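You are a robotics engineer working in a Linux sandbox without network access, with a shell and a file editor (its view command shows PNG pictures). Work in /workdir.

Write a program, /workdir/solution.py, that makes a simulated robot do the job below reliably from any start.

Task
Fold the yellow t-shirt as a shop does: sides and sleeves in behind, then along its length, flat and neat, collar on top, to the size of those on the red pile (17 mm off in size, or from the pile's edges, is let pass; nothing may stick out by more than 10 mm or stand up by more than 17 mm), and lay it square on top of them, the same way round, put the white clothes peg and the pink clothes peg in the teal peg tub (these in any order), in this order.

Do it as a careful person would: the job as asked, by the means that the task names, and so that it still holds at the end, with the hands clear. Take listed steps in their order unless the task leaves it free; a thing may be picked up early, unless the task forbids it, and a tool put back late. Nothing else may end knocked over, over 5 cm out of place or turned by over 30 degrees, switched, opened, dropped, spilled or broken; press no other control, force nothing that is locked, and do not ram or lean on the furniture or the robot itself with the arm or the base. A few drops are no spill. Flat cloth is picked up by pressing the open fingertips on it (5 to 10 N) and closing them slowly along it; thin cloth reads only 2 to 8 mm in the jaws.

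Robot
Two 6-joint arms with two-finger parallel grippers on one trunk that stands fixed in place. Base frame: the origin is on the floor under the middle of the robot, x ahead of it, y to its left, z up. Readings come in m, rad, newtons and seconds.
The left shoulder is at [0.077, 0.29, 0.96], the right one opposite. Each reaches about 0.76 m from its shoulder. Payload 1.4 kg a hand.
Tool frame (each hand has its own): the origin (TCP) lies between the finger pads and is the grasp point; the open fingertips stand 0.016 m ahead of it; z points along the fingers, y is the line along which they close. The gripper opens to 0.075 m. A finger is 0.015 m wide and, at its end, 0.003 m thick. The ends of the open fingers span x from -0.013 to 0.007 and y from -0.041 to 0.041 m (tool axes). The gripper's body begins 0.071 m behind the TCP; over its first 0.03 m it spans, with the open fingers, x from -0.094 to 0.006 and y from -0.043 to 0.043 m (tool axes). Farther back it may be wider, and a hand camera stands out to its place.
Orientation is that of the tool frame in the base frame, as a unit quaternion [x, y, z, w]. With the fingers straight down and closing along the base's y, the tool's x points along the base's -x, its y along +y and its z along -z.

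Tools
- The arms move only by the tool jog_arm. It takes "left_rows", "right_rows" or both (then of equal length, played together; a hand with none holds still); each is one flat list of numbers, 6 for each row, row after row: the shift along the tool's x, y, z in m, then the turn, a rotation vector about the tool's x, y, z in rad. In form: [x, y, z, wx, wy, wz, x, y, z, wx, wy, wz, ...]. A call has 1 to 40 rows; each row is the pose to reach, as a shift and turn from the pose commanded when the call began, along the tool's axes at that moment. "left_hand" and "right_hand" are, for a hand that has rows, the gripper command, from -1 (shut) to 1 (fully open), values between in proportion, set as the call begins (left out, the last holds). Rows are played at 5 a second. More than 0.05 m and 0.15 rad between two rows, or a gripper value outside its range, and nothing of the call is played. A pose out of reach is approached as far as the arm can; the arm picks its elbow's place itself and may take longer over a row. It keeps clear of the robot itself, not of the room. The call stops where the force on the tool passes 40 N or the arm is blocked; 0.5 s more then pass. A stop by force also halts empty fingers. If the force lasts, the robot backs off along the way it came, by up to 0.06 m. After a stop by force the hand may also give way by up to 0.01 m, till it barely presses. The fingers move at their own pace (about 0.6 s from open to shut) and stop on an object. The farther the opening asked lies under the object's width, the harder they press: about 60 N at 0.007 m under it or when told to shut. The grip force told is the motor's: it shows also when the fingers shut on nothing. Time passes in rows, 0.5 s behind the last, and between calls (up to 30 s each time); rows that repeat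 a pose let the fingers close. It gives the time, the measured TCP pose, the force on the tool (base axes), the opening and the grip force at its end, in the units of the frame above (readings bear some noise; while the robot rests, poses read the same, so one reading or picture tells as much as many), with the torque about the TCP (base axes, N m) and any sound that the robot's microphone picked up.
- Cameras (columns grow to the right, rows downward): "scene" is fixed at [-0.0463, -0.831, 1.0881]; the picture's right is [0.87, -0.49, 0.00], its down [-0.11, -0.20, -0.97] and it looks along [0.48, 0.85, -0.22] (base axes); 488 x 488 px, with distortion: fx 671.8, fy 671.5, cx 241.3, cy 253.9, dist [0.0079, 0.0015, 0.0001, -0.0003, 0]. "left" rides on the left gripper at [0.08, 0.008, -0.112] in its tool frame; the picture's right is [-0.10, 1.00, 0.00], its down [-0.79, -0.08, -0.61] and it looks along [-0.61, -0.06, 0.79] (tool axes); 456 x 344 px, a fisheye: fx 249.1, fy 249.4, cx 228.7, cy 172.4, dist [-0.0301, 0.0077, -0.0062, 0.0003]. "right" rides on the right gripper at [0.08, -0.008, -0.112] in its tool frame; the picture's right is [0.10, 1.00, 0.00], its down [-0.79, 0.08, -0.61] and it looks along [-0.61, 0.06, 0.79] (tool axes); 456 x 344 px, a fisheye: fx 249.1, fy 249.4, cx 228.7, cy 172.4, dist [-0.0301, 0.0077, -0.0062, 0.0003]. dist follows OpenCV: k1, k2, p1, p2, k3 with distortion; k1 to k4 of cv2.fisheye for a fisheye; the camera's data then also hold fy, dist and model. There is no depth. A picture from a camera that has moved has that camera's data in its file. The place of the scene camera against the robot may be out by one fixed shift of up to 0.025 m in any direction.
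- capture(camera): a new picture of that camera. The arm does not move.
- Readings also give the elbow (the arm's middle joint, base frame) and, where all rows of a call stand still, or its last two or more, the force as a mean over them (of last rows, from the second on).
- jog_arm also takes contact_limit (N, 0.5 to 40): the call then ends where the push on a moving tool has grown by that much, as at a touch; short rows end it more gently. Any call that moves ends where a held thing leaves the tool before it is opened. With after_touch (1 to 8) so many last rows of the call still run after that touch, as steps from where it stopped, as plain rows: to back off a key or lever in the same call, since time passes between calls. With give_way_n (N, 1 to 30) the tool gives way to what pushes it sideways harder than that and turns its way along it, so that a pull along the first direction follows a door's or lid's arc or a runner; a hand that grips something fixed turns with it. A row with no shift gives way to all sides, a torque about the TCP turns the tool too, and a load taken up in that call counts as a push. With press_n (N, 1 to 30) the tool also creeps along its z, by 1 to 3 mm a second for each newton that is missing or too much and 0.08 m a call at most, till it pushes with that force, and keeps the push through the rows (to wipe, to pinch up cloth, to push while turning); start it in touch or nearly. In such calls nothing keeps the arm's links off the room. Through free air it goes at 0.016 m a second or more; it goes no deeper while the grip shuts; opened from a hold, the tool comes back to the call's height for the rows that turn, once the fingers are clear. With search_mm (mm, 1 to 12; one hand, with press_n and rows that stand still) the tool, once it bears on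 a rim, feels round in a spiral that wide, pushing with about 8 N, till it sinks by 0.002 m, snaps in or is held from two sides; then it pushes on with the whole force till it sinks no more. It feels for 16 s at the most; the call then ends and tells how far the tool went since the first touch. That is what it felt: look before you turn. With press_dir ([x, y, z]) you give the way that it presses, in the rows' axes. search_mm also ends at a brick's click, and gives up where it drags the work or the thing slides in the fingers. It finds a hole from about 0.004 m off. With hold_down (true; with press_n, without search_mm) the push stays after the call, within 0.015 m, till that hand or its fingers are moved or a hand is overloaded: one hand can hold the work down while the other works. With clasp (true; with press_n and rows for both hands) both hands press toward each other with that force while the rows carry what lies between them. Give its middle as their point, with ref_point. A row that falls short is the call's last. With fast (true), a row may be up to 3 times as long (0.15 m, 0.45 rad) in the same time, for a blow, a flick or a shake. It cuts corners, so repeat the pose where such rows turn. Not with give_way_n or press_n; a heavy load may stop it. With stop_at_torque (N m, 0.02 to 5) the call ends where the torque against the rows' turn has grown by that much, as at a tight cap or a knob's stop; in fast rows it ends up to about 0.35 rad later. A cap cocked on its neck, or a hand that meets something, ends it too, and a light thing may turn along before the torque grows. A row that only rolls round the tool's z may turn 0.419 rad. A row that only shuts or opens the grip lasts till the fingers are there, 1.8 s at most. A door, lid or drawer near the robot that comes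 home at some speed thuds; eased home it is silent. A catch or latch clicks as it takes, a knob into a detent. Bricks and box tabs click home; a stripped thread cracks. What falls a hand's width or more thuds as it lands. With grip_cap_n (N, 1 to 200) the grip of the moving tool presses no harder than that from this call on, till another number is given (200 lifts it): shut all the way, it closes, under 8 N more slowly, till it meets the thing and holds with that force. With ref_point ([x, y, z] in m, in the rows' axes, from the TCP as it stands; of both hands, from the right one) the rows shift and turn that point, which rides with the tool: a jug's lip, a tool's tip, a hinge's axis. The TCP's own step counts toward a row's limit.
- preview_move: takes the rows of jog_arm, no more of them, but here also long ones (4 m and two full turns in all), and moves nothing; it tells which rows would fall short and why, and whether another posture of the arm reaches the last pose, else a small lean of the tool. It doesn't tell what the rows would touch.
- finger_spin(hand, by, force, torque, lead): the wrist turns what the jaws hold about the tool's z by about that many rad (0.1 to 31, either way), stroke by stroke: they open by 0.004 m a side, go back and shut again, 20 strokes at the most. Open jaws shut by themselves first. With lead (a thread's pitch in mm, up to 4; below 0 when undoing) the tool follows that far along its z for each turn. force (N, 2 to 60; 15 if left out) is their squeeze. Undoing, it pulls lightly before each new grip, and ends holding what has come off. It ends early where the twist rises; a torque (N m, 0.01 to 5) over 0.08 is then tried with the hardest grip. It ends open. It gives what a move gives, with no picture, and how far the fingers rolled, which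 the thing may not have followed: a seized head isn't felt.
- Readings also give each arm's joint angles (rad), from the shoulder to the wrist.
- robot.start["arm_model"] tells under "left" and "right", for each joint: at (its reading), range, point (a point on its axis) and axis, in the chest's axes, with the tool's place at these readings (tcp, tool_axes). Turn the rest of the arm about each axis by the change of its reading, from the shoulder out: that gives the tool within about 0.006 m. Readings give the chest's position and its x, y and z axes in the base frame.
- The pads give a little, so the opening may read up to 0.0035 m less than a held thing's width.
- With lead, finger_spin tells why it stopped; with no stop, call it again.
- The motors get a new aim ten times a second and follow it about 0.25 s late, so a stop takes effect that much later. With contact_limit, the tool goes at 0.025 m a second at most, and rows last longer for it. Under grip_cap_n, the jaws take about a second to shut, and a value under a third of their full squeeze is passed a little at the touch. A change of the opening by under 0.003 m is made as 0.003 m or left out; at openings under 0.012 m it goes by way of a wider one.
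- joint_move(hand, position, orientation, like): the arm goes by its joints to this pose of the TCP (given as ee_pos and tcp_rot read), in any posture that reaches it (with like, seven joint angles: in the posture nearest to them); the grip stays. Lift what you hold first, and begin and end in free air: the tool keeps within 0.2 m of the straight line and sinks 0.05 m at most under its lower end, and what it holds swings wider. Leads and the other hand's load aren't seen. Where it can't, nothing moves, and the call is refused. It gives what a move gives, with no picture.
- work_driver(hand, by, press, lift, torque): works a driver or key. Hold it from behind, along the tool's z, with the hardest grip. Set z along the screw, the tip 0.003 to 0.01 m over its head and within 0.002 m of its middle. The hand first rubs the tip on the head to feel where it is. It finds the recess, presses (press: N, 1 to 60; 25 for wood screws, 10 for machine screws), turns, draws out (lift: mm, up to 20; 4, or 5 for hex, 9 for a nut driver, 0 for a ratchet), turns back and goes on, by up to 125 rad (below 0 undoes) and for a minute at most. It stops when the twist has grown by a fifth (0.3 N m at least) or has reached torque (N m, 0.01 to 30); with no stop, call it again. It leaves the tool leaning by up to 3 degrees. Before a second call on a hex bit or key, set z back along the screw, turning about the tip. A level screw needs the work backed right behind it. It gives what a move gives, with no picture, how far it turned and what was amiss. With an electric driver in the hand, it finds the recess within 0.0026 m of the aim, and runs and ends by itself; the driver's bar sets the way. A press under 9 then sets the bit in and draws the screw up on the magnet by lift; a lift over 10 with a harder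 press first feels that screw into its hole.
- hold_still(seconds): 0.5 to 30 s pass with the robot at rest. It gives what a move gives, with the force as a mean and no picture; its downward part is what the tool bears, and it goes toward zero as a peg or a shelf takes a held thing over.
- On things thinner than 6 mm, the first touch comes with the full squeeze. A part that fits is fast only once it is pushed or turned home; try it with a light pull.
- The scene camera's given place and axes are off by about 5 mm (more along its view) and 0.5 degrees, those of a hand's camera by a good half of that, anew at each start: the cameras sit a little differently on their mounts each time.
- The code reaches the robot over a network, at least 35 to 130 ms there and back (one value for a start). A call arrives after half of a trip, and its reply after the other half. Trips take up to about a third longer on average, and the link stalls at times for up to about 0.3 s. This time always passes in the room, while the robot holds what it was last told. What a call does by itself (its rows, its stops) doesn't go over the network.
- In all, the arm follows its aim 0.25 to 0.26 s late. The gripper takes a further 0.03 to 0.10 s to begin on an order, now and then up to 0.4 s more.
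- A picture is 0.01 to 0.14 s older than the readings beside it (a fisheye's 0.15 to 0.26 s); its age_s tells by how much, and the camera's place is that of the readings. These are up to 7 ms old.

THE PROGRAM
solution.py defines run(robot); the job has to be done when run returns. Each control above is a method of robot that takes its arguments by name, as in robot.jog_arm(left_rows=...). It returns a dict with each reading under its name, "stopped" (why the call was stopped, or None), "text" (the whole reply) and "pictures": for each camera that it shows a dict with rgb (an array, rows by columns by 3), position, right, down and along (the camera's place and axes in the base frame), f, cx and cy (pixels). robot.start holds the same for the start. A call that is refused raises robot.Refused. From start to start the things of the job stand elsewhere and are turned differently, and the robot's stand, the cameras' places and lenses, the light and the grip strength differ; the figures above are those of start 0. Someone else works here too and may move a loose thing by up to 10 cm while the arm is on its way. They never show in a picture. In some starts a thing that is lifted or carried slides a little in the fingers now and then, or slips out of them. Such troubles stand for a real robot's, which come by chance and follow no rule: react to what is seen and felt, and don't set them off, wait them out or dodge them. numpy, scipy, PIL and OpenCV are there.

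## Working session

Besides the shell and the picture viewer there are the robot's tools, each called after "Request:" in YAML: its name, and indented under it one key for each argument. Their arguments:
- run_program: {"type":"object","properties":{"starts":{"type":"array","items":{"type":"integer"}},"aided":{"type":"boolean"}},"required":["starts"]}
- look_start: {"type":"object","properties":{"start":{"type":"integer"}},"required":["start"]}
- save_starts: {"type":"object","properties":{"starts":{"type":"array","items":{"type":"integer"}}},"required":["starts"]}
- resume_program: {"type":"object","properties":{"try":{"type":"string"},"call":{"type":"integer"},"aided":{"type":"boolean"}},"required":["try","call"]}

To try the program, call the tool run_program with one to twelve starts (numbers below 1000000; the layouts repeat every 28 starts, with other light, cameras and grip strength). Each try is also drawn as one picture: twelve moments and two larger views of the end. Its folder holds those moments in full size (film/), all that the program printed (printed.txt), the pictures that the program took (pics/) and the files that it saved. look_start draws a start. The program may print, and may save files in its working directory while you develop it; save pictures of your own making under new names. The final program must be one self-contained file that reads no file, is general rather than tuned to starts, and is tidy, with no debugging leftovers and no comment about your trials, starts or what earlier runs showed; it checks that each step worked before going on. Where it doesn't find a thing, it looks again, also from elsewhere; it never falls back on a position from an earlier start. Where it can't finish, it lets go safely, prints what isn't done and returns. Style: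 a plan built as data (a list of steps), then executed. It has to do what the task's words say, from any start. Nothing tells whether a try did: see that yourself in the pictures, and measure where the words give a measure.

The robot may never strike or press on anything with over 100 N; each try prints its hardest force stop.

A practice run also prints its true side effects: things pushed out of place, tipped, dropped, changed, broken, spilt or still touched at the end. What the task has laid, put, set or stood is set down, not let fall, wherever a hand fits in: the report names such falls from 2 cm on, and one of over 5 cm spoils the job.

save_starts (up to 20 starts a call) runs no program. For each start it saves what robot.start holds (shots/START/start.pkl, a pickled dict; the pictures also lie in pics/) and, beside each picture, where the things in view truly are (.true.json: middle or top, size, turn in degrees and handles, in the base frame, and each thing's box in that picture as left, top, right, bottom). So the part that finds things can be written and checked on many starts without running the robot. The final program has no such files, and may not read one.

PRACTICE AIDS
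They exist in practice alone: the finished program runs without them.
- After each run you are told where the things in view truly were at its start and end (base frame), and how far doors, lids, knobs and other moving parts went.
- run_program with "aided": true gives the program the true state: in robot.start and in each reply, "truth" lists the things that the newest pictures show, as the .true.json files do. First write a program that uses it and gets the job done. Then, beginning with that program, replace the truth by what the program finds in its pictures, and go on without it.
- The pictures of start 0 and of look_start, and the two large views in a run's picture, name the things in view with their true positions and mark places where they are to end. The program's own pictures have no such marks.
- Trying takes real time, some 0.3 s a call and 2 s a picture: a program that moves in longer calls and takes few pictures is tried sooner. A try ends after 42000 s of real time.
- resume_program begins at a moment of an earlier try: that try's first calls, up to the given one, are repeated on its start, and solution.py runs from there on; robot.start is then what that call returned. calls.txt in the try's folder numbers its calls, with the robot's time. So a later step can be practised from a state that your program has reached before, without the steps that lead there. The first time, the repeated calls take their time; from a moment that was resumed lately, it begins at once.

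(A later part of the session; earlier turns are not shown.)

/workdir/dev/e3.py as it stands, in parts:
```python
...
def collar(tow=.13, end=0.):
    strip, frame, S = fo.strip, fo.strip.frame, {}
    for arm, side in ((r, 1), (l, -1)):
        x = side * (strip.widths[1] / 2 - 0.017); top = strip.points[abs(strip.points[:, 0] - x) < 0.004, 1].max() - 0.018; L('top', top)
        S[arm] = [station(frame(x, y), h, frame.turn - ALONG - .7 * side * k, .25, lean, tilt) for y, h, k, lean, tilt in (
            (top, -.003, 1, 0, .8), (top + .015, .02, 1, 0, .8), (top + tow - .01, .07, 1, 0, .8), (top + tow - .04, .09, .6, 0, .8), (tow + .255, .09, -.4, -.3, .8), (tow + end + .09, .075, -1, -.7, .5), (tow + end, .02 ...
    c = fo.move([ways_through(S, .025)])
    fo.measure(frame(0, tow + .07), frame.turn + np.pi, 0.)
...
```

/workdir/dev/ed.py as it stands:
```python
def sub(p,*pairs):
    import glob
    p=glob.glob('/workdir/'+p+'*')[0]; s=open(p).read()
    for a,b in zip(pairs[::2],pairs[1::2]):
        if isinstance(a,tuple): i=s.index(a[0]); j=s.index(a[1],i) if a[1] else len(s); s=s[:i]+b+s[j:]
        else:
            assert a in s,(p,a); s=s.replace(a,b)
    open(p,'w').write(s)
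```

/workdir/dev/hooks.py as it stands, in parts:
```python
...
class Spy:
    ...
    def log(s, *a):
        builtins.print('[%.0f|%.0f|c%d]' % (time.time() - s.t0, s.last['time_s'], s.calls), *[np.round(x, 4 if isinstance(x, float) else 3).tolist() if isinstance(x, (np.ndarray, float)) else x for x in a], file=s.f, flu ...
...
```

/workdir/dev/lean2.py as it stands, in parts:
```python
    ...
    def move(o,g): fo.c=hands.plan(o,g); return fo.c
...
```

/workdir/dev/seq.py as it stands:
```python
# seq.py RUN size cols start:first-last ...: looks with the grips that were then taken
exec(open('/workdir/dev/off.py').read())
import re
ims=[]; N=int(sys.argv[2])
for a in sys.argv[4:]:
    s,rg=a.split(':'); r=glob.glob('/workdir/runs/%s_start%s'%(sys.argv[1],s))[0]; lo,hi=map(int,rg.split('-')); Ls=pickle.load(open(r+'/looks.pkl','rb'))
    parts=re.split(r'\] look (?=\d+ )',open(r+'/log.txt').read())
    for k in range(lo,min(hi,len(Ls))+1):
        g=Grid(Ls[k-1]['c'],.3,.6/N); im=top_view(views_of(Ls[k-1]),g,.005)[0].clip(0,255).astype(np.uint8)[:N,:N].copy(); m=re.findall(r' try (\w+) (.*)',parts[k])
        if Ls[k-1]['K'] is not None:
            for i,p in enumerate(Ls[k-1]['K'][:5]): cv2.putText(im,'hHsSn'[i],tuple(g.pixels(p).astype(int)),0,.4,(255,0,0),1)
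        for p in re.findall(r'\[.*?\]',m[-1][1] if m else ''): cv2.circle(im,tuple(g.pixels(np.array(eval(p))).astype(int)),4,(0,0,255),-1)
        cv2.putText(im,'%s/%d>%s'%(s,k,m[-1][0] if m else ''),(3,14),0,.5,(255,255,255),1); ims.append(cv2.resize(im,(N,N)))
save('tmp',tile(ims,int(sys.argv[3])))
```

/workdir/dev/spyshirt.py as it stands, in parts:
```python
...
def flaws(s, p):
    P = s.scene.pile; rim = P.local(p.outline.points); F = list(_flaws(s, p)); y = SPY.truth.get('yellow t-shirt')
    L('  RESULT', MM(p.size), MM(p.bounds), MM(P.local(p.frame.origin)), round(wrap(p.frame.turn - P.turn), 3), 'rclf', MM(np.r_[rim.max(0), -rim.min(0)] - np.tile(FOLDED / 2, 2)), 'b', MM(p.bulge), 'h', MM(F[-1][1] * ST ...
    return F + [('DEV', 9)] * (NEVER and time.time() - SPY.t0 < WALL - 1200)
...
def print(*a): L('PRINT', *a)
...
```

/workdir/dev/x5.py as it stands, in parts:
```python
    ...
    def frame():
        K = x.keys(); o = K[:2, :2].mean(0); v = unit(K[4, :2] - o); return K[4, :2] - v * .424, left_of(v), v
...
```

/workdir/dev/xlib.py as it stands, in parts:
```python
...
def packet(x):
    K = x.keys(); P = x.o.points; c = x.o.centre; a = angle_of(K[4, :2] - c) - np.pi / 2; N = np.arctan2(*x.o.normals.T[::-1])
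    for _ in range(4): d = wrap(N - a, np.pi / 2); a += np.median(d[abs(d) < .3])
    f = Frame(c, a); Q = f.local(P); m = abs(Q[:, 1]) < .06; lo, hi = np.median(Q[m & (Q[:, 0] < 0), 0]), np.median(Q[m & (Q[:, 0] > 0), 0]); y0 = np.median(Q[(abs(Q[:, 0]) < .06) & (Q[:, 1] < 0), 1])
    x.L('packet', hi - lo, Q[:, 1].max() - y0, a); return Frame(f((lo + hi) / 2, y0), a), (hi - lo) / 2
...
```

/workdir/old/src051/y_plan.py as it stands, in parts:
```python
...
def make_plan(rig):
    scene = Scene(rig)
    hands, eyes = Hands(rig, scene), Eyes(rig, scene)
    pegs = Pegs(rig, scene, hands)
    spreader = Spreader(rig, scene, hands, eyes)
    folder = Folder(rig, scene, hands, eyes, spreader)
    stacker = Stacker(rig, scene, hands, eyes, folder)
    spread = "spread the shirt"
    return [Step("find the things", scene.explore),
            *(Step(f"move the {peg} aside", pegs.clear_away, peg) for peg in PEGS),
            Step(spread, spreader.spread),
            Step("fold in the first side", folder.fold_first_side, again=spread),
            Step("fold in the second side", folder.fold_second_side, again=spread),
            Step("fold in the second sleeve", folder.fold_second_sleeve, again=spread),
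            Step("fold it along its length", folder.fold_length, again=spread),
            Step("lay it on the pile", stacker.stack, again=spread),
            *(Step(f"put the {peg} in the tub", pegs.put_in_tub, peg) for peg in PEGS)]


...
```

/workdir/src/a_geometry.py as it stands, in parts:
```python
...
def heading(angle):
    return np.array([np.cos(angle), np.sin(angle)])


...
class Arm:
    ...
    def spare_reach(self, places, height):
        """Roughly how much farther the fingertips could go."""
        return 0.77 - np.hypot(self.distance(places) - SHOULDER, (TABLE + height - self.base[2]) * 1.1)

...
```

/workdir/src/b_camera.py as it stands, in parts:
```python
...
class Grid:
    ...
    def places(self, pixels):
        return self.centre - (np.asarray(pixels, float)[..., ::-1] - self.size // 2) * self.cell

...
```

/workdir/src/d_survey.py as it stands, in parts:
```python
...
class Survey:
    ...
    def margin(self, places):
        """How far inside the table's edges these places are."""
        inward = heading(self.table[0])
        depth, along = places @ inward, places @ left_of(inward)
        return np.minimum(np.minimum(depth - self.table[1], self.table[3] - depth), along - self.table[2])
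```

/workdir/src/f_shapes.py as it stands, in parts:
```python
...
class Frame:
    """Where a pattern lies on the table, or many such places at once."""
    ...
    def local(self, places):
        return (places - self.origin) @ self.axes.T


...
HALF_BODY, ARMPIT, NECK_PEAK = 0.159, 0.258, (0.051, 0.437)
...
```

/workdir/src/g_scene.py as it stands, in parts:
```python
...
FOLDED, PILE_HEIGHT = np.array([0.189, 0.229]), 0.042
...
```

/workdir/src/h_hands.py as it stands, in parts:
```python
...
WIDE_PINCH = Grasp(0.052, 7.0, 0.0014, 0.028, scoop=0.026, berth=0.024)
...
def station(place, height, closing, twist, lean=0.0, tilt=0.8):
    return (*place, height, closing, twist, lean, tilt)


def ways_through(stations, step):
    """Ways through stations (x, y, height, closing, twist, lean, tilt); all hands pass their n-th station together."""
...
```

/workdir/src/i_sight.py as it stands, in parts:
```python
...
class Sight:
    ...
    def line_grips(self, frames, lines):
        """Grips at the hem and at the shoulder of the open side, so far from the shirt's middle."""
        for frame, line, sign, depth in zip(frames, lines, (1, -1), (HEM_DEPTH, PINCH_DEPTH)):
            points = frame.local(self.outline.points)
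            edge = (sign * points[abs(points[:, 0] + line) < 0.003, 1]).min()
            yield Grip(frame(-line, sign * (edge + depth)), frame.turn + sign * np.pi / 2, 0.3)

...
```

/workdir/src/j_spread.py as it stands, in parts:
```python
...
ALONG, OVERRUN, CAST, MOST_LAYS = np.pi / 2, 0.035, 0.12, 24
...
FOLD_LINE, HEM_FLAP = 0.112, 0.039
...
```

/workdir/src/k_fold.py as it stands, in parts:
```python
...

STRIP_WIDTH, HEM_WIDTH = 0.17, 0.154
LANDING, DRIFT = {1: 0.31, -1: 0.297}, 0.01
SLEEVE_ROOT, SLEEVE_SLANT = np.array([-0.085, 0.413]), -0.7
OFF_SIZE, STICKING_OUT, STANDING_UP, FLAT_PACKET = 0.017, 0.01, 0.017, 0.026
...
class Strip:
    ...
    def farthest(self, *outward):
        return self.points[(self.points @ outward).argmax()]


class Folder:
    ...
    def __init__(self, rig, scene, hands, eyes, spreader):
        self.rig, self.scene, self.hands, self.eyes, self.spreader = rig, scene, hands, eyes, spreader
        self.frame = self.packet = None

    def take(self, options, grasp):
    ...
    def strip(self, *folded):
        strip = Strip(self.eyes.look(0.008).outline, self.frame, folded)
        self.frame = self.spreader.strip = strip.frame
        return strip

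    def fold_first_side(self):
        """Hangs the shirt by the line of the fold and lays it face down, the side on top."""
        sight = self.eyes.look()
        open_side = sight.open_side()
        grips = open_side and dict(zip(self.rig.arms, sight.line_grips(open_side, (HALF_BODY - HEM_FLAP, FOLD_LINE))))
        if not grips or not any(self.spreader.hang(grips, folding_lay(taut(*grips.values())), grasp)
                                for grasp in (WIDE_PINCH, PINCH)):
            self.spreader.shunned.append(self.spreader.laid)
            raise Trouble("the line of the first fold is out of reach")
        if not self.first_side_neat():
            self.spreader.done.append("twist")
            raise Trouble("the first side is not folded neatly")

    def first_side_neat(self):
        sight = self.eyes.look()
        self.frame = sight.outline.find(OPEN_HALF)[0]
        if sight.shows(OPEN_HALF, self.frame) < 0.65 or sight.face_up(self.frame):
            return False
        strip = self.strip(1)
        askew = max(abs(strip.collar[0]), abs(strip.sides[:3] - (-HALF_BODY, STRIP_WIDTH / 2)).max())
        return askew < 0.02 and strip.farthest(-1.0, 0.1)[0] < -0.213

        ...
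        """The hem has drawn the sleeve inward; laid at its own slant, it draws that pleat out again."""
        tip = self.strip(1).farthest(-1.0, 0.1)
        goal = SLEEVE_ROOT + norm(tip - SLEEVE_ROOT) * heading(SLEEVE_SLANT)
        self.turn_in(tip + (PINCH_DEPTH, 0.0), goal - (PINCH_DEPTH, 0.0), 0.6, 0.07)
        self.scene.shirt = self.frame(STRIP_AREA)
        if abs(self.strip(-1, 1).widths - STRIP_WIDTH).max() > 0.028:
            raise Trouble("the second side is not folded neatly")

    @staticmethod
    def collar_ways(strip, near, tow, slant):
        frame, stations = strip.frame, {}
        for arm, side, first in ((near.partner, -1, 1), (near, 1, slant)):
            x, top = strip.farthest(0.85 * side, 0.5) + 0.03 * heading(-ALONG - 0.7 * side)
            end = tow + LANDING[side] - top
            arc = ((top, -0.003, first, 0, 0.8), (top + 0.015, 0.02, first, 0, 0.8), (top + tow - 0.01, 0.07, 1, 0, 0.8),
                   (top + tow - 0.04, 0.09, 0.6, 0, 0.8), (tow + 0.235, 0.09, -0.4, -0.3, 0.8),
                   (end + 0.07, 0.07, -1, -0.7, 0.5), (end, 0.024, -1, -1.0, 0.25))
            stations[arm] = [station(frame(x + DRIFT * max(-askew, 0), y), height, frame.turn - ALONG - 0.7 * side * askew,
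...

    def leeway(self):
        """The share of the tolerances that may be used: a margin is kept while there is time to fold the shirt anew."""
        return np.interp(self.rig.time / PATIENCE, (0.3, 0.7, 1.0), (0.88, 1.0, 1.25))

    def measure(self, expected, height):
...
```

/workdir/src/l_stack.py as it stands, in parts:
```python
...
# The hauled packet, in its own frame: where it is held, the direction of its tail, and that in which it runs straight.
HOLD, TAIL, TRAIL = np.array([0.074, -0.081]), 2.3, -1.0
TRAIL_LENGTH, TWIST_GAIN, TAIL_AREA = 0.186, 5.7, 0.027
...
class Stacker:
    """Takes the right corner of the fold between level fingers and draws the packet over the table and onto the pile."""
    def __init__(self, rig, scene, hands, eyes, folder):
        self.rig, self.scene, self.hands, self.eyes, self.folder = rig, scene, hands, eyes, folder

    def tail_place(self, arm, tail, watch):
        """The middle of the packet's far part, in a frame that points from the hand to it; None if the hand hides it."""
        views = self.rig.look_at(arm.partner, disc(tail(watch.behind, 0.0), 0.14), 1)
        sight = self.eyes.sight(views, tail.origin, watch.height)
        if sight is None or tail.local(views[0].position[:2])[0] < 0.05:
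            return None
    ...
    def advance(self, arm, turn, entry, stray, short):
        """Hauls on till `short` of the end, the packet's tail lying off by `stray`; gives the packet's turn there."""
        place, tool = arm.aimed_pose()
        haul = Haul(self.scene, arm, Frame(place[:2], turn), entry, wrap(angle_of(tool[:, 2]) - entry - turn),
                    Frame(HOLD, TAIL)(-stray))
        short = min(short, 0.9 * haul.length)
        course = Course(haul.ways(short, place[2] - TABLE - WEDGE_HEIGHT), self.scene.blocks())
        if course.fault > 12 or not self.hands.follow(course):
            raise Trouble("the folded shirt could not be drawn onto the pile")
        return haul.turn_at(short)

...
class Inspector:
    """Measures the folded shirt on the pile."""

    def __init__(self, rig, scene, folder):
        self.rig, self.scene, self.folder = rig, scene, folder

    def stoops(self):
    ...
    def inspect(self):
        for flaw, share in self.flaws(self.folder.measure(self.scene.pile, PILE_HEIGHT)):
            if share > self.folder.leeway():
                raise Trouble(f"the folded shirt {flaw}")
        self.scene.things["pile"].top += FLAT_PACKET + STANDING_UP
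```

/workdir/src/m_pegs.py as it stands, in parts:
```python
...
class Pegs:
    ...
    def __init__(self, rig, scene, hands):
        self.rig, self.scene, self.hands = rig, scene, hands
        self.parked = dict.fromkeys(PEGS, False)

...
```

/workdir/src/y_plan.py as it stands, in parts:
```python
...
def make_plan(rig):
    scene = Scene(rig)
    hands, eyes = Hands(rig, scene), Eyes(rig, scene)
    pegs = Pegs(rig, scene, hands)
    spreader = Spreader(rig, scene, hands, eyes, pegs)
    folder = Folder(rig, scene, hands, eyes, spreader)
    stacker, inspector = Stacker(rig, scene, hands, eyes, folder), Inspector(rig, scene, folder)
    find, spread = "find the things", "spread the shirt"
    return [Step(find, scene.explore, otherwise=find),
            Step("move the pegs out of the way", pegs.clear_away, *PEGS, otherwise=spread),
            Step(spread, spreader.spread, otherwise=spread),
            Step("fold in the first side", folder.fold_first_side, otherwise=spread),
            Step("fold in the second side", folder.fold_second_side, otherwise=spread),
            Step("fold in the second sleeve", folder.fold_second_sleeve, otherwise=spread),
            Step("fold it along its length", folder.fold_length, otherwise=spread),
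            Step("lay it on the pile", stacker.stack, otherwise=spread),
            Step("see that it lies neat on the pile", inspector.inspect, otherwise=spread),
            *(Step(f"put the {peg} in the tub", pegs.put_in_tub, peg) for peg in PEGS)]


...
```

```bash
cd /workdir; cat > dev/corr.py <<'E'
import glob,re,sys,numpy as np
P=[];A=[]
for r in sorted(sum((glob.glob('/workdir/runs/%s_*'%x) for x in sys.argv[1:]),[])):
    R=[[float(x) for x in re.findall(r'-?[\d.]+',l)] for l in re.findall(r'RESULT (.*)',open(r+'/log.txt').read())]
    R=[x for x in R if len(x)==15]; A+=R
    P+=list(zip(R,R[1:]))
    for x in R: print(r[-12:],x)
P=np.array(P);A=np.array(A)
print(len(P),len(A))
for i,n in enumerate('w l bw bl x y turn r c l f bulge h htrue share'.split()): print(n,'mean %.2f sd %.2f corr %.2f'%(A[:,i].mean(),A[:,i].std(),np.corrcoef(P[:,0,i],P[:,1,i])[0,1]))
E
python3 dev/corr.py 054 055 056 068; grep -n "RESULT" -B12 -A6 dev/spyshirt.py | cut -c1-260
```

```text
054_start212 [186.0, 227.0, 194.0, 241.0, -11.0, -7.0, 0.071, -3.0, -6.0, 18.0, 13.0, 12.0, 37.0, 36.0, 1.08]
054_start213 [194.0, 218.0, 202.0, 224.0, 4.0, 2.0, -0.002, 10.0, -3.0, 3.0, -2.0, 5.0, 37.0, 36.0, 0.75]
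054_start215 [188.0, 229.0, 198.0, 240.0, -3.0, -1.0, 0.031, 4.0, 3.0, 6.0, 6.0, 7.0, 42.0, 38.0, 1.03]
054_start215 [185.0, 221.0, 189.0, 226.0, -2.0, -13.0, 0.018, -1.0, -15.0, 3.0, 12.0, 4.0, 42.0, 39.0, 0.97]
054_start216 [191.0, 216.0, 197.0, 223.0, -9.0, -6.0, 0.061, -7.0, -12.0, 18.0, 2.0, 4.0, 42.0, 39.0, 1.04]
054_start217 [187.0, 227.0, 201.0, 231.0, -2.0, -9.0, 0.048, 7.0, -6.0, 12.0, 9.0, 9.0, 36.0, 36.0, 0.73]
054_start219 [187.0, 229.0, 194.0, 234.0, -7.0, -6.0, 0.028, -8.0, -2.0, 13.0, 7.0, 6.0, 42.0, 39.0, 1.03]
054_start220 [195.0, 230.0, 204.0, 234.0, 10.0, 2.0, -0.064, 17.0, 6.0, -5.0, 7.0, 5.0, 32.0, 35.0, 0.98]
054_start220 [194.0, 230.0, 199.0, 234.0, 4.0, 4.0, 0.008, 8.0, 6.0, 1.0, -2.0, 3.0, 32.0, 35.0, 0.56]
054_start226 [210.0, 224.0, 216.0, 232.0, -7.0, -13.0, 0.289, 20.0, -3.0, 21.0, 30.0, 5.0, 42.0, 43.0, 2.53]
055_start240 [184.0, 225.0, 189.0, 232.0, 12.0, -2.0, -0.079, 12.0, 0.0, -10.0, 11.0, 7.0, 39.0, 37.0, 0.76]
055_start246 [191.0, 230.0, 195.0, 238.0, 4.0, -2.0, 0.053, 6.0, -1.0, 3.0, 6.0, 6.0, 43.0, 43.0, 1.0]
055_start253 [175.0, 208.0, 182.0, 224.0, 26.0, 3.0, -0.008, 25.0, -2.0, -32.0, -3.0, 10.0, 43.0, 44.0, 1.87]
055_start282 [197.0, 214.0, 204.0, 225.0, 7.0, 4.0, -0.136, 9.0, 3.0, 7.0, 9.0, 10.0, 50.0, 49.0, 1.44]
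056_start304 [181.0, 215.0, 187.0, 224.0, 3.0, 5.0, 0.037, 6.0, -2.0, -5.0, -7.0, 6.0, 34.0, 40.0, 0.83]
056_start304 [195.0, 218.0, 207.0, 226.0, 4.0, -1.0, 0.03, 9.0, 1.0, 10.0, -3.0, 9.0, 33.0, 39.0, 1.05]
056_start309 [188.0, 228.0, 195.0, 235.0, 13.0, -3.0, -0.03, 13.0, -1.0, -10.0, 8.0, 6.0, 34.0, 36.0, 0.79]
056_start312 [186.0, 221.0, 195.0, 227.0, -6.0, -4.0, 0.062, 0.0, -6.0, 11.0, 3.0, 7.0, 41.0, 41.0, 0.88]
056_start312 [182.0, 229.0, 190.0, 232.0, 3.0, 2.0, 0.01, 1.0, 5.0, 1.0, -1.0, 7.0, 32.0, 33.0, 0.55]
056_start315 [183.0, 235.0, 190.0, 242.0, 2.0, 1.0, -0.005, 0.0, 5.0, 1.0, 8.0, 6.0, 41.0, 42.0, 0.88]
056_start315 [183.0, 223.0, 189.0, 230.0, 2.0, -3.0, -0.004, 1.0, -4.0, -1.0, 5.0, 5.0, 45.0, 42.0, 1.12]
056_start319 [204.0, 215.0, 223.0, 221.0, 0.0, -3.0, -0.043, 19.0, -6.0, 16.0, 1.0, 11.0, 39.0, 40.0, 2.01]
056_start319 [188.0, 227.0, 195.0, 232.0, 2.0, -6.0, 0.117, 13.0, -2.0, 12.0, 5.0, 7.0, 33.0, 33.0, 1.02]
056_start320 [192.0, 217.0, 197.0, 224.0, 6.0, -4.0, 0.007, 8.0, -9.0, 0.0, 3.0, 6.0, 39.0, 38.0, 0.76]
068_start324 [181.0, 219.0, 192.0, 229.0, 13.0, 10.0, -0.205, 22.0, 14.0, -5.0, 7.0, 10.0, 37.0, 36.0, 1.79]
068_start327 [195.0, 228.0, 207.0, 237.0, 5.0, -8.0, 0.066, 11.0, -6.0, 9.0, 9.0, 9.0, 38.0, 39.0, 1.06]
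068_start327 [185.0, 236.0, 193.0, 241.0, 5.0, 0.0, 0.035, 5.0, 8.0, 3.0, 6.0, 7.0, 40.0, 39.0, 0.82]
068_start328 [194.0, 227.0, 197.0, 237.0, -7.0, -7.0, 0.026, 0.0, -3.0, 12.0, 9.0, 4.0, 42.0, 41.0, 0.94]
068_start328 [189.0, 220.0, 193.0, 223.0, -3.0, -9.0, 0.003, 0.0, -12.0, 4.0, 6.0, 2.0, 42.0, 42.0, 0.94]
068_start330 [184.0, 236.0, 192.0, 238.0, 13.0, -1.0, -0.058, 12.0, 6.0, -13.0, 9.0, 7.0, 37.0, 35.0, 0.74]
068_start337 [185.0, 224.0, 191.0, 227.0, 16.0, 0.0, -0.019, 15.0, -3.0, -14.0, 0.0, 6.0, 32.0, 39.0, 0.87]
068_start337 [179.0, 226.0, 183.0, 231.0, 20.0, -1.0, -0.023, 16.0, -1.0, -23.0, 3.0, 4.0, 32.0, 35.0, 1.36]
068_start338 [186.0, 223.0, 197.0, 227.0, 12.0, 11.0, -0.05, 14.0, 11.0, -8.0, -7.0, 9.0, 39.0, 32.0, 0.82]
068_start338 [198.0, 221.0, 214.0, 234.0, -1.0, 7.0, -0.008, 6.0, 7.0, 18.0, -1.0, 13.0, 41.0, 38.0, 1.49]
068_start349 [173.0, 222.0, 180.0, 227.0, 8.0, 1.0, 0.032, 2.0, -1.0, -7.0, -4.0, 6.0, 39.0, 40.0, 0.94]
068_start349 [191.0, 229.0, 199.0, 237.0, -3.0, -9.0, 0.03, 1.0, -5.0, 12.0, 12.0, 7.0, 36.0, 32.0, 0.72]
11 36
w mean 188.50 sd 7.35 corr -0.05
l mean 224.08 sd 6.38 corr 0.13
bw mean 196.39 sd 8.99 corr -0.06
bl mean 231.08 sd 5.88 corr -0.14
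x mean 3.69 sd 8.25 corr 0.55
y mean -1.83 sd 5.65 corr 0.45
turn mean 0.01 sd 0.08 corr -0.03
r mean 7.58 sd 7.87 corr 0.82
c mean -1.00 sd 6.33 corr 0.05
l mean 2.25 sd 11.76 corr 0.26
f mean 4.89 sd 6.80 corr 0.29
bulge mean 6.86 sd 2.47 corr 0.59
h mean 38.47 sd 4.27 corr 0.66
htrue mean 38.36 sd 3.60 corr 0.09
share mean 1.06 sd 0.41 corr -0.06
35-_moves = Spreader.moves
36-def _m(s, *a):
37-    for m in _moves(s, *a): NOTE[0] = m[0]; L(' try', m[0], *[g.place for g in m[1].values()]); yield m
38-Spreader.moves = _m
39-watch(Lay, 'ways', lambda s, r, g, f, *a: L('  lay', f.origin, round(float(f.turn), 2)))
40-watch(Strip, '__init__', lambda s, r, *a: L('  strip', (s.sides.T * 1000).round().astype(int).tolist(), s.length, 'collar', s.collar, 'hem', s.farthest(-1, -1), 'tip', s.farthest(-1, .1), s.frame.origin, s.frame.turn))
41-watch(Packet, '__init__', lambda s, r, *a: L('  packet', s.size, s.frame.origin, s.frame.turn))
42-def MM(v): return (np.array(v) * 1000).round().astype(int).tolist()
43-watch(Packet, "__init__", lambda s, r, *a: L("  bulge", MM(s.bulge)))
44-_flaws = Inspector.flaws; NEVER = False
45-def flaws(s, p):
46-    P = s.scene.pile; rim = P.local(p.outline.points); F = list(_flaws(s, p)); y = SPY.truth.get('yellow t-shirt')
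47:    L('  RESULT', MM(p.size), MM(p.bounds), MM(P.local(p.frame.origin)), round(wrap(p.frame.turn - P.turn), 3), 'rclf', MM(np.r_[rim.max(0), -rim.min(0)] - np.tile(FOLDED / 2, 2)), 'b', MM(p.bulge), 'h', MM(F[-1][1] * STANDING_UP + FLAT_PACKET), y and MM(y[
48-    return F + [('DEV', 9)] * (NEVER and time.time() - SPY.t0 < WALL - 1200)
49-Inspector.flaws = flaws
50-watch(Eyes, 'sight', lambda s, r, *a: setattr(Eyes, 'last', r))
51-def _tail(s, r, a, tail, w):
52-    if Eyes.last: _look(s.eyes, Eyes.last)
53-    c = tail.local(Eyes.last.outline.grid.all_places()[Eyes.last.outline.mask > 0]); m = c[np.argsort(-c[:, 0])[:int(TAIL_AREA / .0015**2)]].mean(0)
```

```bash
cd /workdir; python3 - <<'E'
exec(open('dev/ed.py').read())
sub('src/k',"        self.frame = self.packet = None\n","        self.frame, self.packet, self.lines = None, None, FIRST_FOLD\n",
"sight.line_grips(open_side, (HALF_BODY - HEM_FLAP, FOLD_LINE))","sight.line_grips(open_side, self.lines)",
"STRIP_WIDTH, HEM_WIDTH = 0.17, 0.154\n","STRIP_WIDTH, HEM_WIDTH = 0.17, 0.154\nFIRST_FOLD = np.array([HALF_BODY - HEM_FLAP, FOLD_LINE])\n",
"    def first_side_neat(self):\n",'    def first_side_neat(self):\n        """Measures the first fold; where it is far off, the next one will be aimed the other way."""\n',
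"        askew = max(abs(strip.collar[0])",'''        off = np.clip([strip.sides[:2, 0].mean() + HALF_BODY, strip.collar[0]], -0.022, 0.022)
        self.lines = np.clip(self.lines + 0.8 * (off - off.clip(-0.008, 0.008)), FIRST_FOLD - 0.018, FIRST_FOLD + 0.015)
        askew = max(abs(strip.collar[0])''')
sub('src/l',"HOLD, TAIL, TRAIL = np.array([0.074, -0.081])","HOLD, TAIL, TRAIL = np.array([0.07, -0.08])",
'''        self.rig, self.scene, self.hands, self.eyes, self.folder = rig, scene, hands, eyes, folder
''','''        self.rig, self.scene, self.hands, self.eyes, self.folder = rig, scene, hands, eyes, folder
        self.hold = HOLD

    def allow_for(self, offset):
        """Aims the next haul against the offset with which this packet came to lie."""
        self.hold = np.clip(self.hold - 0.4 * np.clip(offset, -0.018, 0.018), HOLD - 0.015, HOLD + 0.015)
''',"Frame(HOLD, TAIL)(-stray)","Frame(self.hold, TAIL)(-stray)",
'''    def __init__(self, rig, scene, folder):
        self.rig, self.scene, self.folder = rig, scene, folder
''','''    def __init__(self, rig, scene, folder, stacker):
        self.rig, self.scene, self.folder, self.stacker = rig, scene, folder, stacker
''',
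'''        for flaw, share in self.flaws(self.folder.measure(self.scene.pile, PILE_HEIGHT)):
''','''        packet = self.folder.measure(self.scene.pile, PILE_HEIGHT)
        self.stacker.allow_for(self.scene.pile.local(packet.frame.origin))
        for flaw, share in self.flaws(packet):
''')
sub('src/y',"    stacker, inspector = Stacker(rig, scene, hands, eyes, folder), Inspector(rig, scene, folder)\n","    stacker = Stacker(rig, scene, hands, eyes, folder)\n    inspector = Inspector(rig, scene, folder, stacker)\n")
E
grep -n "Inspector(" dev/*.py | cut -c1-80; python3 dev/seq.py 068 180 10 351:1-26 324:23-26 330:19-22 341:13-16 338:20-21
```

```text
(no output)
```

View /workdir/pics/tmp.png

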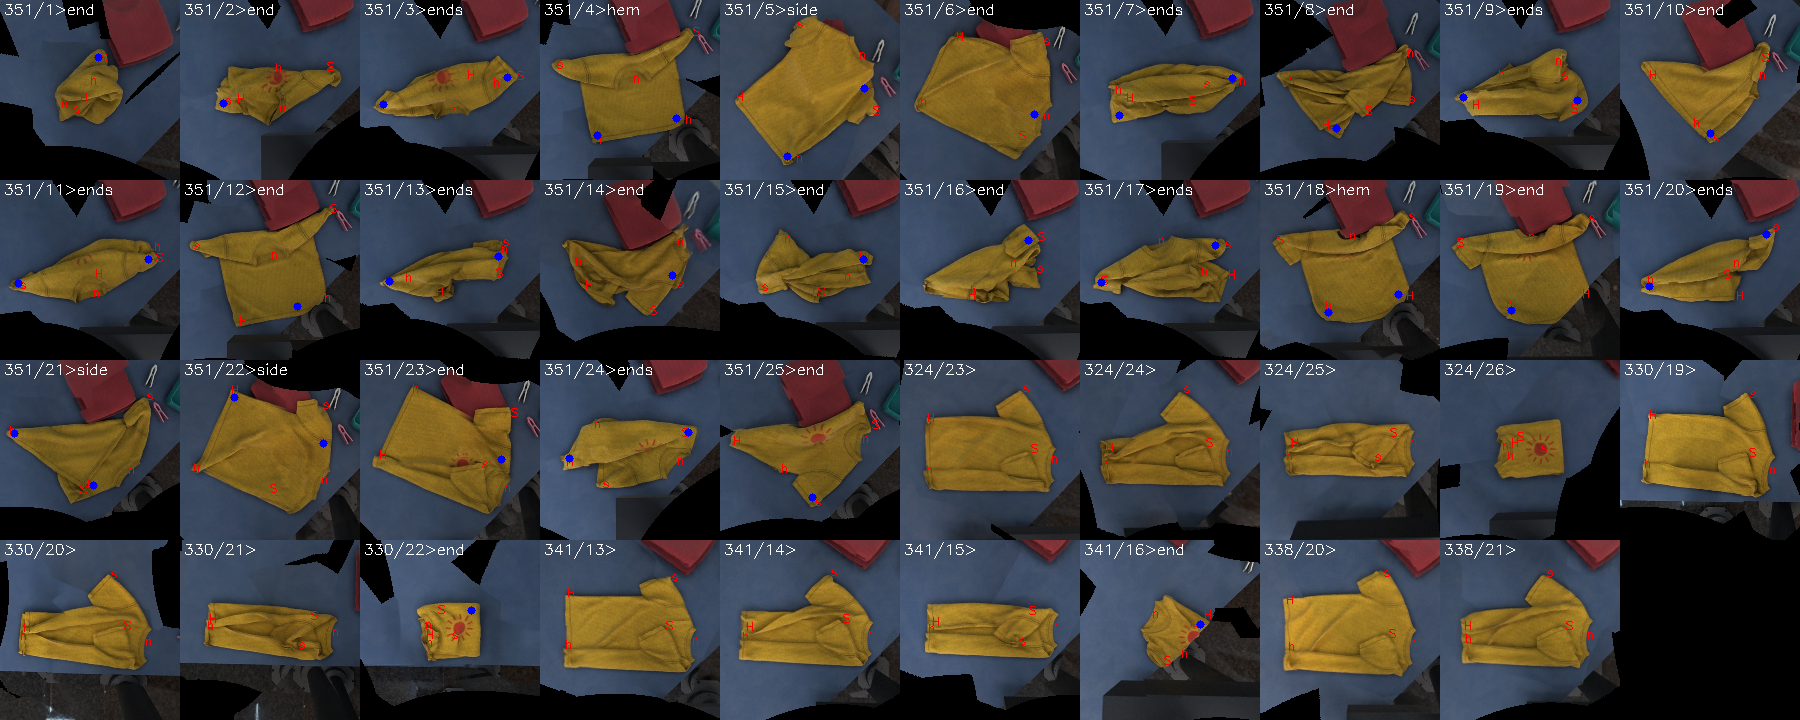

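```bash
cd /workdir; awk '/look 25 /,0' runs/068_start324/log.txt | cut -c1-200 | head -14; awk '/look 21 /,/look 23 /' runs/068_start330/log.txt | cut -c1-200 | head -13;  awk '/look 15 /,/look 17 /' runs/068_start341/log.txt | cut -c1-220 | head -24; python3 dev/seq.py 068 400 4 324:25-26 330:21-22 341:15-16 338:22-23
```

```text
[4085|864|c522] look 25 second_sleeve 0.067 [0.342, 0.286] h35
[4085|864|c522]   strip [[-70, -77, -90, -91, -83, -84], [78, 79, 80, 84, 88, 88]] 0.4247 collar [-0.005, 0.412] hem [-0.06, -0.002] tip [-0.084, 0.401] [0.339, 0.5] 3.1565
[4085|864|c522] STEP fold it along its length
[4085|864|c522]   strip [[-71, -77, -90, -91, -83, -84], [77, 79, 80, 85, 88, 89]] 0.425 collar [-0.005, 0.412] hem [-0.06, -0.003] tip [-0.083, 0.403] [0.339, 0.5] 3.1569
[4087|866|c523]   course lr 44 406 2.9 
[4134|874|c528]   pinch True [2.8, 2.8] [[3.0, -4.0, 6.0], [3.0, -1.0, 6.0]]
[4243|881|c529]   follow True [2.4, 2.8] [[-2.0, -3.0, 2.0], [0.0, -2.0, 6.0]]
[4243|881|c529]   open from [2.4, 2.8]
[4270|890|c536] look 26 its_length 0.036 [0.346, 0.336] h41
[4271|890|c537]   truth [[-340, -77], [-509, 33], [-602, -92], [-450, -213], [-541, -18], [-465, -87]]
[4271|890|c537]   packet [0.175, 0.215] [0.346, 0.341] 6.3781
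[4271|890|c537]   bulge 4
[4271|890|c537] STEP lay it on the pile
[4279|901|c543]   packet [0.191, 0.225] [0.728, 0.049] 5.4698
[3339|713|c452] look 21 second_sleeve 0.063 [0.435, 0.262] h39
[3339|713|c452]   strip [[-71, -74, -79, -83, -82, -76], [74, 76, 76, 79, 81, 81]] 0.427 collar [-0.008, 0.413] hem [-0.064, 0.002] tip [-0.074, 0.401] [0.46, 0.472] 3.0208
[3339|713|c452] STEP fold it along its length
[3339|713|c452]   strip [[-71, -74, -79, -83, -82, -76], [75, 76, 76, 79, 81, 82]] 0.4274 collar [-0.008, 0.413] hem [-0.063, 0.001] tip [-0.074, 0.401] [0.46, 0.472] 3.0205
[3341|715|c453]   course lr 46 400 2.3 
[3395|722|c458]   pinch True [3.0, 4.0] [[2.0, -6.0, 5.0], [-0.0, -1.0, 5.0]]
[3513|729|c459]   follow True [2.6, 3.6] [[-4.0, -1.0, 2.0], [5.0, -1.0, 6.0]]
[3513|729|c459]   open from [2.6, 3.6]
[3549|739|c466] look 22 its_length 0.033 [0.435, 0.31] h53
[3550|739|c467]   truth [[-329, -259], [-333, -96], [-531, -115], [-495, -278], [-507, -171], [-423, -178]]
[3550|739|c467]   packet [0.179, 0.197] [0.433, 0.313] 6.3274
[3550|739|c467]   bulge 9
[3550|739|c467] PRINT fold it along its length: the folded shirt is not of the pile's size
[2745|612|c363] look 15 second_sleeve 0.069 [0.343, 0.473] h36
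[2745|612|c363]   strip [[-79, -86, -89, -87, -84, -79], [84, 84, 84, 84, 83, 84]] 0.432 collar [-0.01, 0.417] hem [-0.074, 0.002] tip [-0.082, 0.406] [0.354, 0.683] 3.0932
[2745|612|c363] STEP fold it along its length
[2746|612|c363]   strip [[-79, -85, -89, -87, -84, -80], [84, 85, 84, 84, 84, 84]] 0.4323 collar [-0.01, 0.417] hem [-0.073, 0.002] tip [-0.082, 0.405] [0.354, 0.683] 3.0938
[2748|614|c364]   course lr 52 1413 18.6 r:gap5@51=19 r:py@51=13 r:gap2@51=6
[2748|614|c364]   course lr 53 620 7.2 r:gap5@52=7 r:level@11=4 r:py@52=4
[2749|614|c364]   course lr 54 520 3.9 r:level@11=4 r:elbow@11=3 r:gap5@53=2
[2807|623|c369]   pinch True [2.6, 3.5] [[0.0, -4.0, 8.0], [-5.0, -5.0, 6.0]]
[2914|632|c370]   follow True [2.6, 3.2] [[-2.0, -3.0, 1.0], [2.0, 0.0, 5.0]]
[2914|632|c370]   open from [2.6, 3.2]
[2959|642|c377] look 16 its_length 0.028 [0.296, 0.306] h35
[2960|642|c378]   truth [[-216, -356], [-253, -156], [-432, -222], [-439, -311], [-331, -161], [-320, -293]]
[2960|642|c378]   packet [0.182, 0.192] [0.298, 0.305] 6.2712
[2960|642|c378]   bulge 32
[2960|642|c378] PRINT fold it along its length: the folded shirt is not of the pile's size
[2960|642|c378] STEP spread the shirt
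[2960|642|c378]   pose [0.282, 0.409] 2.6  [0.0, 0.0, 0.32, 0.29]
[2960|642|c378]  try end [0.316, 0.205]
[2963|642|c378]   lay [0.412, 0.175] 5.04
[2966|647|c379]   course l 59 56 1.0 
[3014|654|c384]   pinch True [3.5] [[2.0, -4.0, 5.0]]
[3130|664|c386]   follow True [3.5] [[-1.0, 2.0, 1.0]]
[3130|664|c386]   open from [3.5]
[3152|673|c394] look 17 end 0.05 [0.35, 0.334] h59
```

View /workdir/pics/tmp.png

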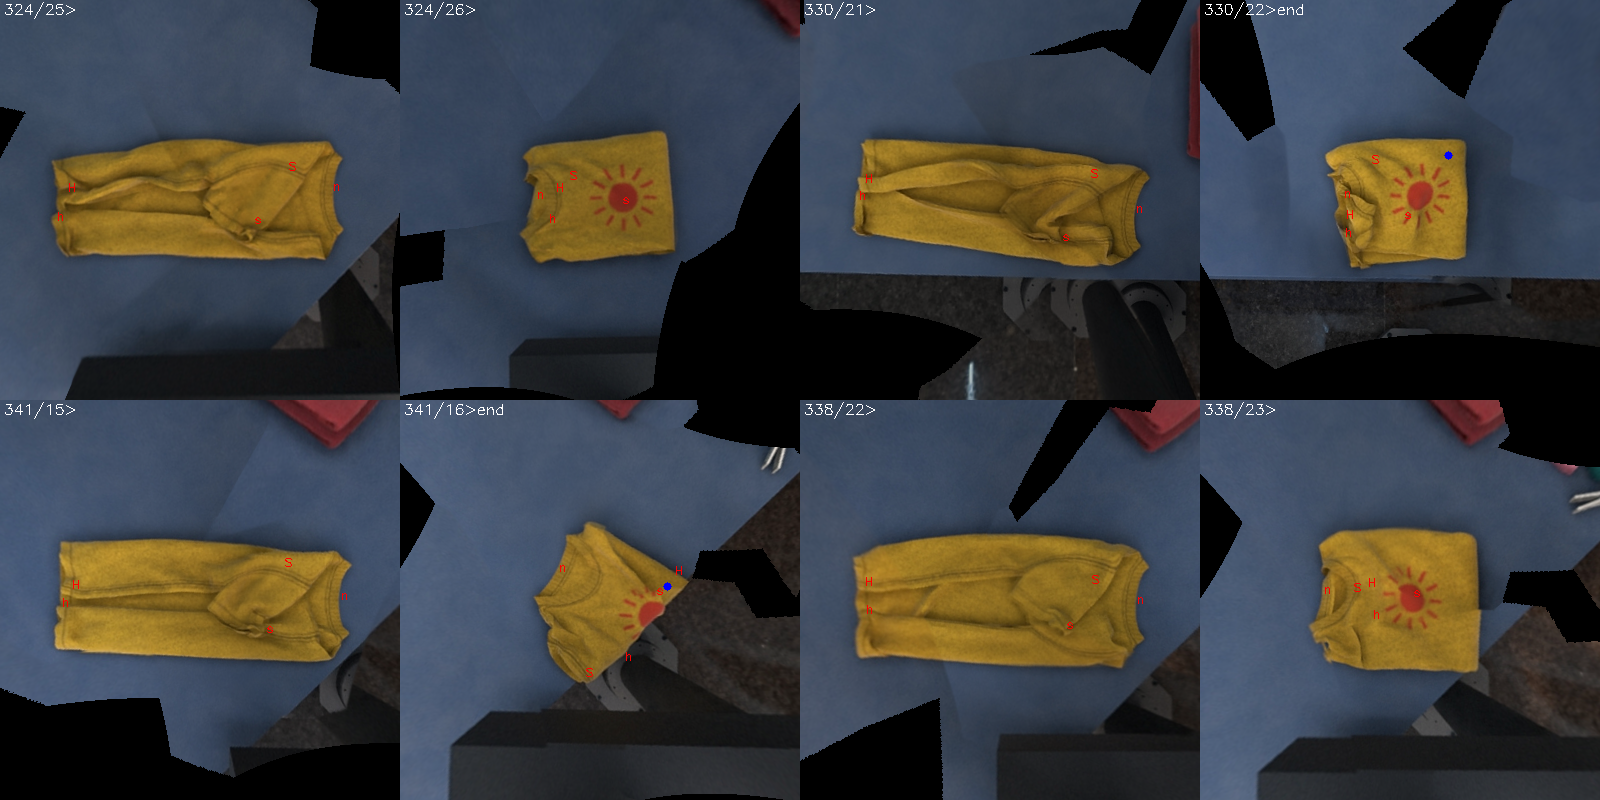

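```bash
cd /workdir; python3 - <<'E'
exec(open('dev/ed.py').read())
sub('src/k',('''    @staticmethod
    def collar_ways''','    def leeway'),'''    def tow_line(self, tow):
        """The strip's frame, swung round by as little as keeps the fold on the table after this tow."""
        swung = (Frame(self.frame(0.0, PIVOT), self.frame.turn + veer) for veer in np.arange(0, 0.36, 0.05))
        return max((Frame(frame(0.0, -PIVOT), frame.turn) for frame in swung),
                   key=lambda frame: min(self.scene.survey.margin(frame(0.09, tow + 0.22)), -0.012))

    def collar_ways(self, strip, near, tow, slant):
        frames, stations = [strip.frame] * 2 + [self.tow_line(tow)] * 6, {}
        for arm, side, first in ((near.partner, -1, 1), (near, 1, slant)):
            x, top = strip.farthest(0.85 * side, 0.5) + 0.03 * heading(-ALONG - 0.7 * side)
            end = tow + LANDING[side] - top
            arc = ((top, -0.003, first, 0, 0.8), (top + 0.015, 0.02, first, 0, 0.8), (top + 0.045, 0.035, first, 0, 0.8),
                   (top + tow - 0.01, 0.07, 1, 0, 0.8), (top + tow - 0.04, 0.09, 0.6, 0, 0.8),
                   (tow + 0.235, 0.09, -0.4, -0.3, 0.8), (end + 0.07, 0.07, -1, -0.7, 0.5), (end, 0.024, -1, -1.0, 0.25))
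            stations[arm] = [station(frame(x + DRIFT * max(-askew, 0), y), height, frame.turn - ALONG - 0.7 * side * askew,
                                     0.25, lean, tilt) for frame, (y, height, askew, lean, tilt) in zip(frames, arc)]
        return ways_through(stations, np.array([20, 22, 22, 20, 25, 25, 18]) / 1000)

    def fold_length(self):
        """Draws the strip straight by its shoulders and turns them over onto the hem."""
        strip, frame = self.strip(-1, 1), self.frame
        options = (self.collar_ways(strip, near, tow, slant) for near in self.rig.arms[::-1] for slant in (1, 2)
                   for tow in np.arange(0.11, 0.38, 0.02) if near.spare_reach(frame(0.08, tow - 0.04), 0.03) > 0.03)
        course = self.move(options, WIDE_PINCH)
        self.spreader.strip = None
        shoulders = np.mean([way.places[-1, :2] for way in course.ways], 0)
        self.measure(Frame(shoulders + 0.06 * frame.up, frame.turn + np.pi), 0.0)

''',"LANDING, DRIFT = {1: 0.31, -1: 0.297}, 0.01","LANDING, DRIFT, PIVOT = {1: 0.31, -1: 0.297}, 0.01, 0.13")
E
cat dev/x21.py dev/x22.py | cut -c1-220 | head -50; cat dev/res.py | cut -c1-260; sed -n 1,34p dev/spyshirt.py | cut -c1-200
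```

```text
# resume: side lay with pictures
def begin(robot):
    global SPY
    SPY = Spy(robot); rig = Rig(SPY); sc = Scene(rig); load_scene(sc, START); hands = Hands(rig, sc); eyes = Eyes(rig, sc)
    for a in rig.arms: rig.get_in_step(a, a.read.copy())
    sc.shirt = disc(np.array([.52, .3]), .25)
    return rig, sc, hands, eyes, Spreader(rig, sc, hands, eyes, Pegs(rig, sc, hands))
N = [0]
def shot(): N[0] += 1; save('s%02d' % N[0], np.array(SPY.capture(camera='scene')['pictures']['scene']['rgb']))
def run(robot):
    rig, sc, hands, eyes, sp = begin(robot)
    old = Hands.follow
    def follow(s, c, row=-1):
        z = c.ways[0].places[:, 2]; top = int(np.where(z > z.max() - .002)[0][-1]); L('top', top, c.length)
        for r in (top,) * 9 + (top + 3,):
            old(s, c, r); shot(); time.sleep(.12); K = keys(sc); L(r, MM(K[:5]))
        return old(s, c)
    Hands.follow = follow
    try:
        sp.done = [None, 'hem']; sight = eyes.look()
        next(n for n, g, l in sp.moves(sight) if sp.hang(g, l)); eyes.look()
    except Exception: L(traceback.format_exc()[-700:])

def run(robot):
    rig, sc, hands, eyes, sp = begin(robot)
    def look():
        s = eyes.look(); K = keys(sc); f = sp.laid
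        if f: L('T', *['%s%s' % (n, MM(f.local(p[:2]))) for n, p in zip('hHsSn', K)])
        return s
    try:
        sp.done = [None, 'hem', 'side']; sight = look()
        for k in range(1):
            sp.done.append(next(n for n, g, l in sp.moves(sight) if n == 'side' and sp.hang(g, l))); sight = look()
            if not sight.open_side(): break
        else:
            try: Folder(rig, sc, hands, eyes, sp).fold_first_side()
            finally: look()
    except Exception: L(traceback.format_exc()[-300:])
exec(open('/workdir/dev/xlib.py').read().split('def height_map')[1].split('def packet')[0].join(['def height_map','']))
SHOTS = [0]
def shot(cam='scene'):
    SHOTS[0] += 1; save('shot%02d' % SHOTS[0], np.array(SPY.capture(camera=cam)['pictures'][cam]['rgb']))
def stereo(centre, radius, base=0., arm=None):
    V = list(rig.look_round(arm or rig.by_distance(centre)[0], disc(centre, radius), 3)); g = Grid(centre, radius * 1.15, .0015)
    H, S = height_map(V, g, base, base + .06); im = cv2.applyColorMap(((H - base) / .06 * 255).clip(0, 255).astype(np.uint8), cv2.COLORMAP_TURBO)[..., ::-1]
    im = im * Colours(top_view(V, g, base + .015)[0]).shirt[..., None]; save('look%02dh' % len(STORE), cv2.resize(im, (380, 380)))
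    STORE[-1]['stereo'] = pack(V); pickle.dump(STORE, open('looks.pkl', 'wb'))
def run(robot):
    global SPY, rig, sc, hands, eyes, pegs, sp, fo, l, r
    SPY = Spy(robot); rig = Rig(SPY); sc = Scene(rig); hands, eyes = Hands(rig, sc), Eyes(rig, sc); pegs = Pegs(rig, sc, hands); sp = Spreader(rig, sc, hands, eyes); fo = Folder(rig, sc, hands, eyes, sp); l, r = rig.arms
    if os.path.exists('/workdir/dev/scene/%d.pkl' % START):
        load_scene(sc, START)
        for a in rig.arms: rig.get_in_step(a, a.rest_joints())
    else: sc.explore(); keep_scene(sc)
    try: main()
    except Exception: L('CRASH', *[x.strip() for x in traceback.format_exc().split('\n') if '~~' not in x and '^^' not in x][-6:])
STORE = []; WALL = 2000; LAST = [None]
def keys(sc):
    T = SPY.truth
    if 'yellow t-shirt' not in T: return None
    if 'folded red t-shirt' not in T: return None
    if 'shift' not in vars(SPY):
        SPY.turn = np.mean([a.error[0] for a in sc.rig.arms]); SPY.shift = sc.pile.origin - rot_z(SPY.turn)[:2, :2] @ np.array(T['folded red t-shirt']['centre'][:2])
    t = T['yellow t-shirt']; return np.array(t['own_corners'] + [t['neck'], t['centre']]) @ rot_z(SPY.turn).T + np.r_[SPY.shift, -TABLE]
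_tv = top_view
def top_view(views, grid, height):
    r = _tv(views, grid, height); top_view.last = (views, grid, height, r[0]); return r
NOTE = ['']
def _look(eyes, sight, *a):
    if LAST[0] is top_view.last[0][0].rgb: return
    LAST[0] = top_view.last[0][0].rgb
    if time.time() - SPY.t0 > WALL and NOTE[0] in ('end', 'ends', 'middle', 'side', 'hem', 'retake'): raise KeyboardInterrupt
    views, g, h, img = top_view.last; K = keys(eyes.scene); img = img.copy(); o = sight.outline
    STORE.append(dict(views=pack(views), K=K, c=o.centre, h=h, note=NOTE[0], truth=dict(SPY.truth))); pickle.dump(STORE, open('looks.pkl', 'wb')); n = len(STORE)
    text = '%d/%d %s' % (START, n, NOTE[0])
    if K is not None:
        for i, k in enumerate(K[:5]):
            u = tuple(g.pixels(k).astype(int)); cv2.circle(img, u, 2, (255, 0, 0), -1); cv2.putText(img, 'hHsSn'[i], u, 0, .6, (255, 0, 0), 1)
        text += ' h%.0f' % (1000 * (SPY.truth['yellow t-shirt']['top_z'] - TABLE))
    mid = g.pixels((o.points.min(0) + o.points.max(0)) / 2); half = 190 if np.ptp(o.points, axis=0).max() > .33 else 120
    img = cv2.resize(cv2.getRectSubPix(img.clip(0, 255).astype(np.uint8), (2 * half, 2 * half), tuple(mid.tolist())), (380, 380), interpolation=cv2.INTER_CUBIC)
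    cv2.putText(img, text, (5, 20), 0, .7, (255, 255, 255), 2); save('look%02d' % n, img); L('look', n, NOTE[0], round(o.area, 3), o.centre, text.split()[-1])
    if NOTE[0] in ('its_length', 'the_pile'):
        for cam in ('scene',) * (round(h, 3) in (.015, .057)): save('side%02d' % n, np.array(SPY.capture(camera=cam)['pictures'][cam]['rgb']))
        y, r = (SPY.truth.get(t) for t in ('yellow t-shirt', 'folded red t-shirt'))
        if y and r:
            f = Frame(r['centre'][:2], np.radians(r['yaw'])); f = Frame(f.origin, eyes.scene.pile.turn + wrap(f.turn - eyes.scene.pile.turn, np.pi))
            L('  truth', (f.local(np.array(y['corners'] + [y['neck'], y['centre']])[:, :2]) * 1000).round().astype(int).tolist())
watch(Eyes, 'look', _look)
watch(Sight, 'pose', lambda s, f: L('  pose', f.origin, round(f.turn % 6.283, 2), 'up' * bool(s.face_up(f)), [round(s.shows(p, f), 2).item() for p in (COLLAR, FLANKS[1], FLANKS[-1], BODY)]))
```

```bash
cd /workdir; cat dev/lays.py | cut -c1-240; python3 dev/lays.py 338 341 351 270 | cut -c1-250
```

```text
# lays.py scenes...: where each lay would be put
exec(open('/workdir/dev/mock.py').read().split("def to_packet")[0])
IMS=[]
for n in map(int,sys.argv[1:]):
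    sc=scene_of(n); rig=sc.rig; A={a.side:a for a in rig.arms}
    G=Grid((.45,.25),.6,.003); IM=draw_scene(sc,G); cv2.putText(IM,'%d (%d)'%(n,n%28),(5,20),0,.7,(255,255,255),2)
    for lay,col in ((side_lay((.125,.39),(.13,.016),.145,*BEFORE_FOLDING),(255,255,0)),(folding_lay(.38),(255,255,255)),(hem_lay(.29),(0,255,255)),(diagonal_lay(.49),(255,0,255))):
        f=next(lay.frames(sc,A)); draw(f(lay.rim.points),col)
        for h in lay.hands.values(): cv2.circle(IM,tuple(G.pixels(f(h)).astype(int)),3,col,-1)
    IMS.append(IM)
save('tmp',tile(IMS,4))
```

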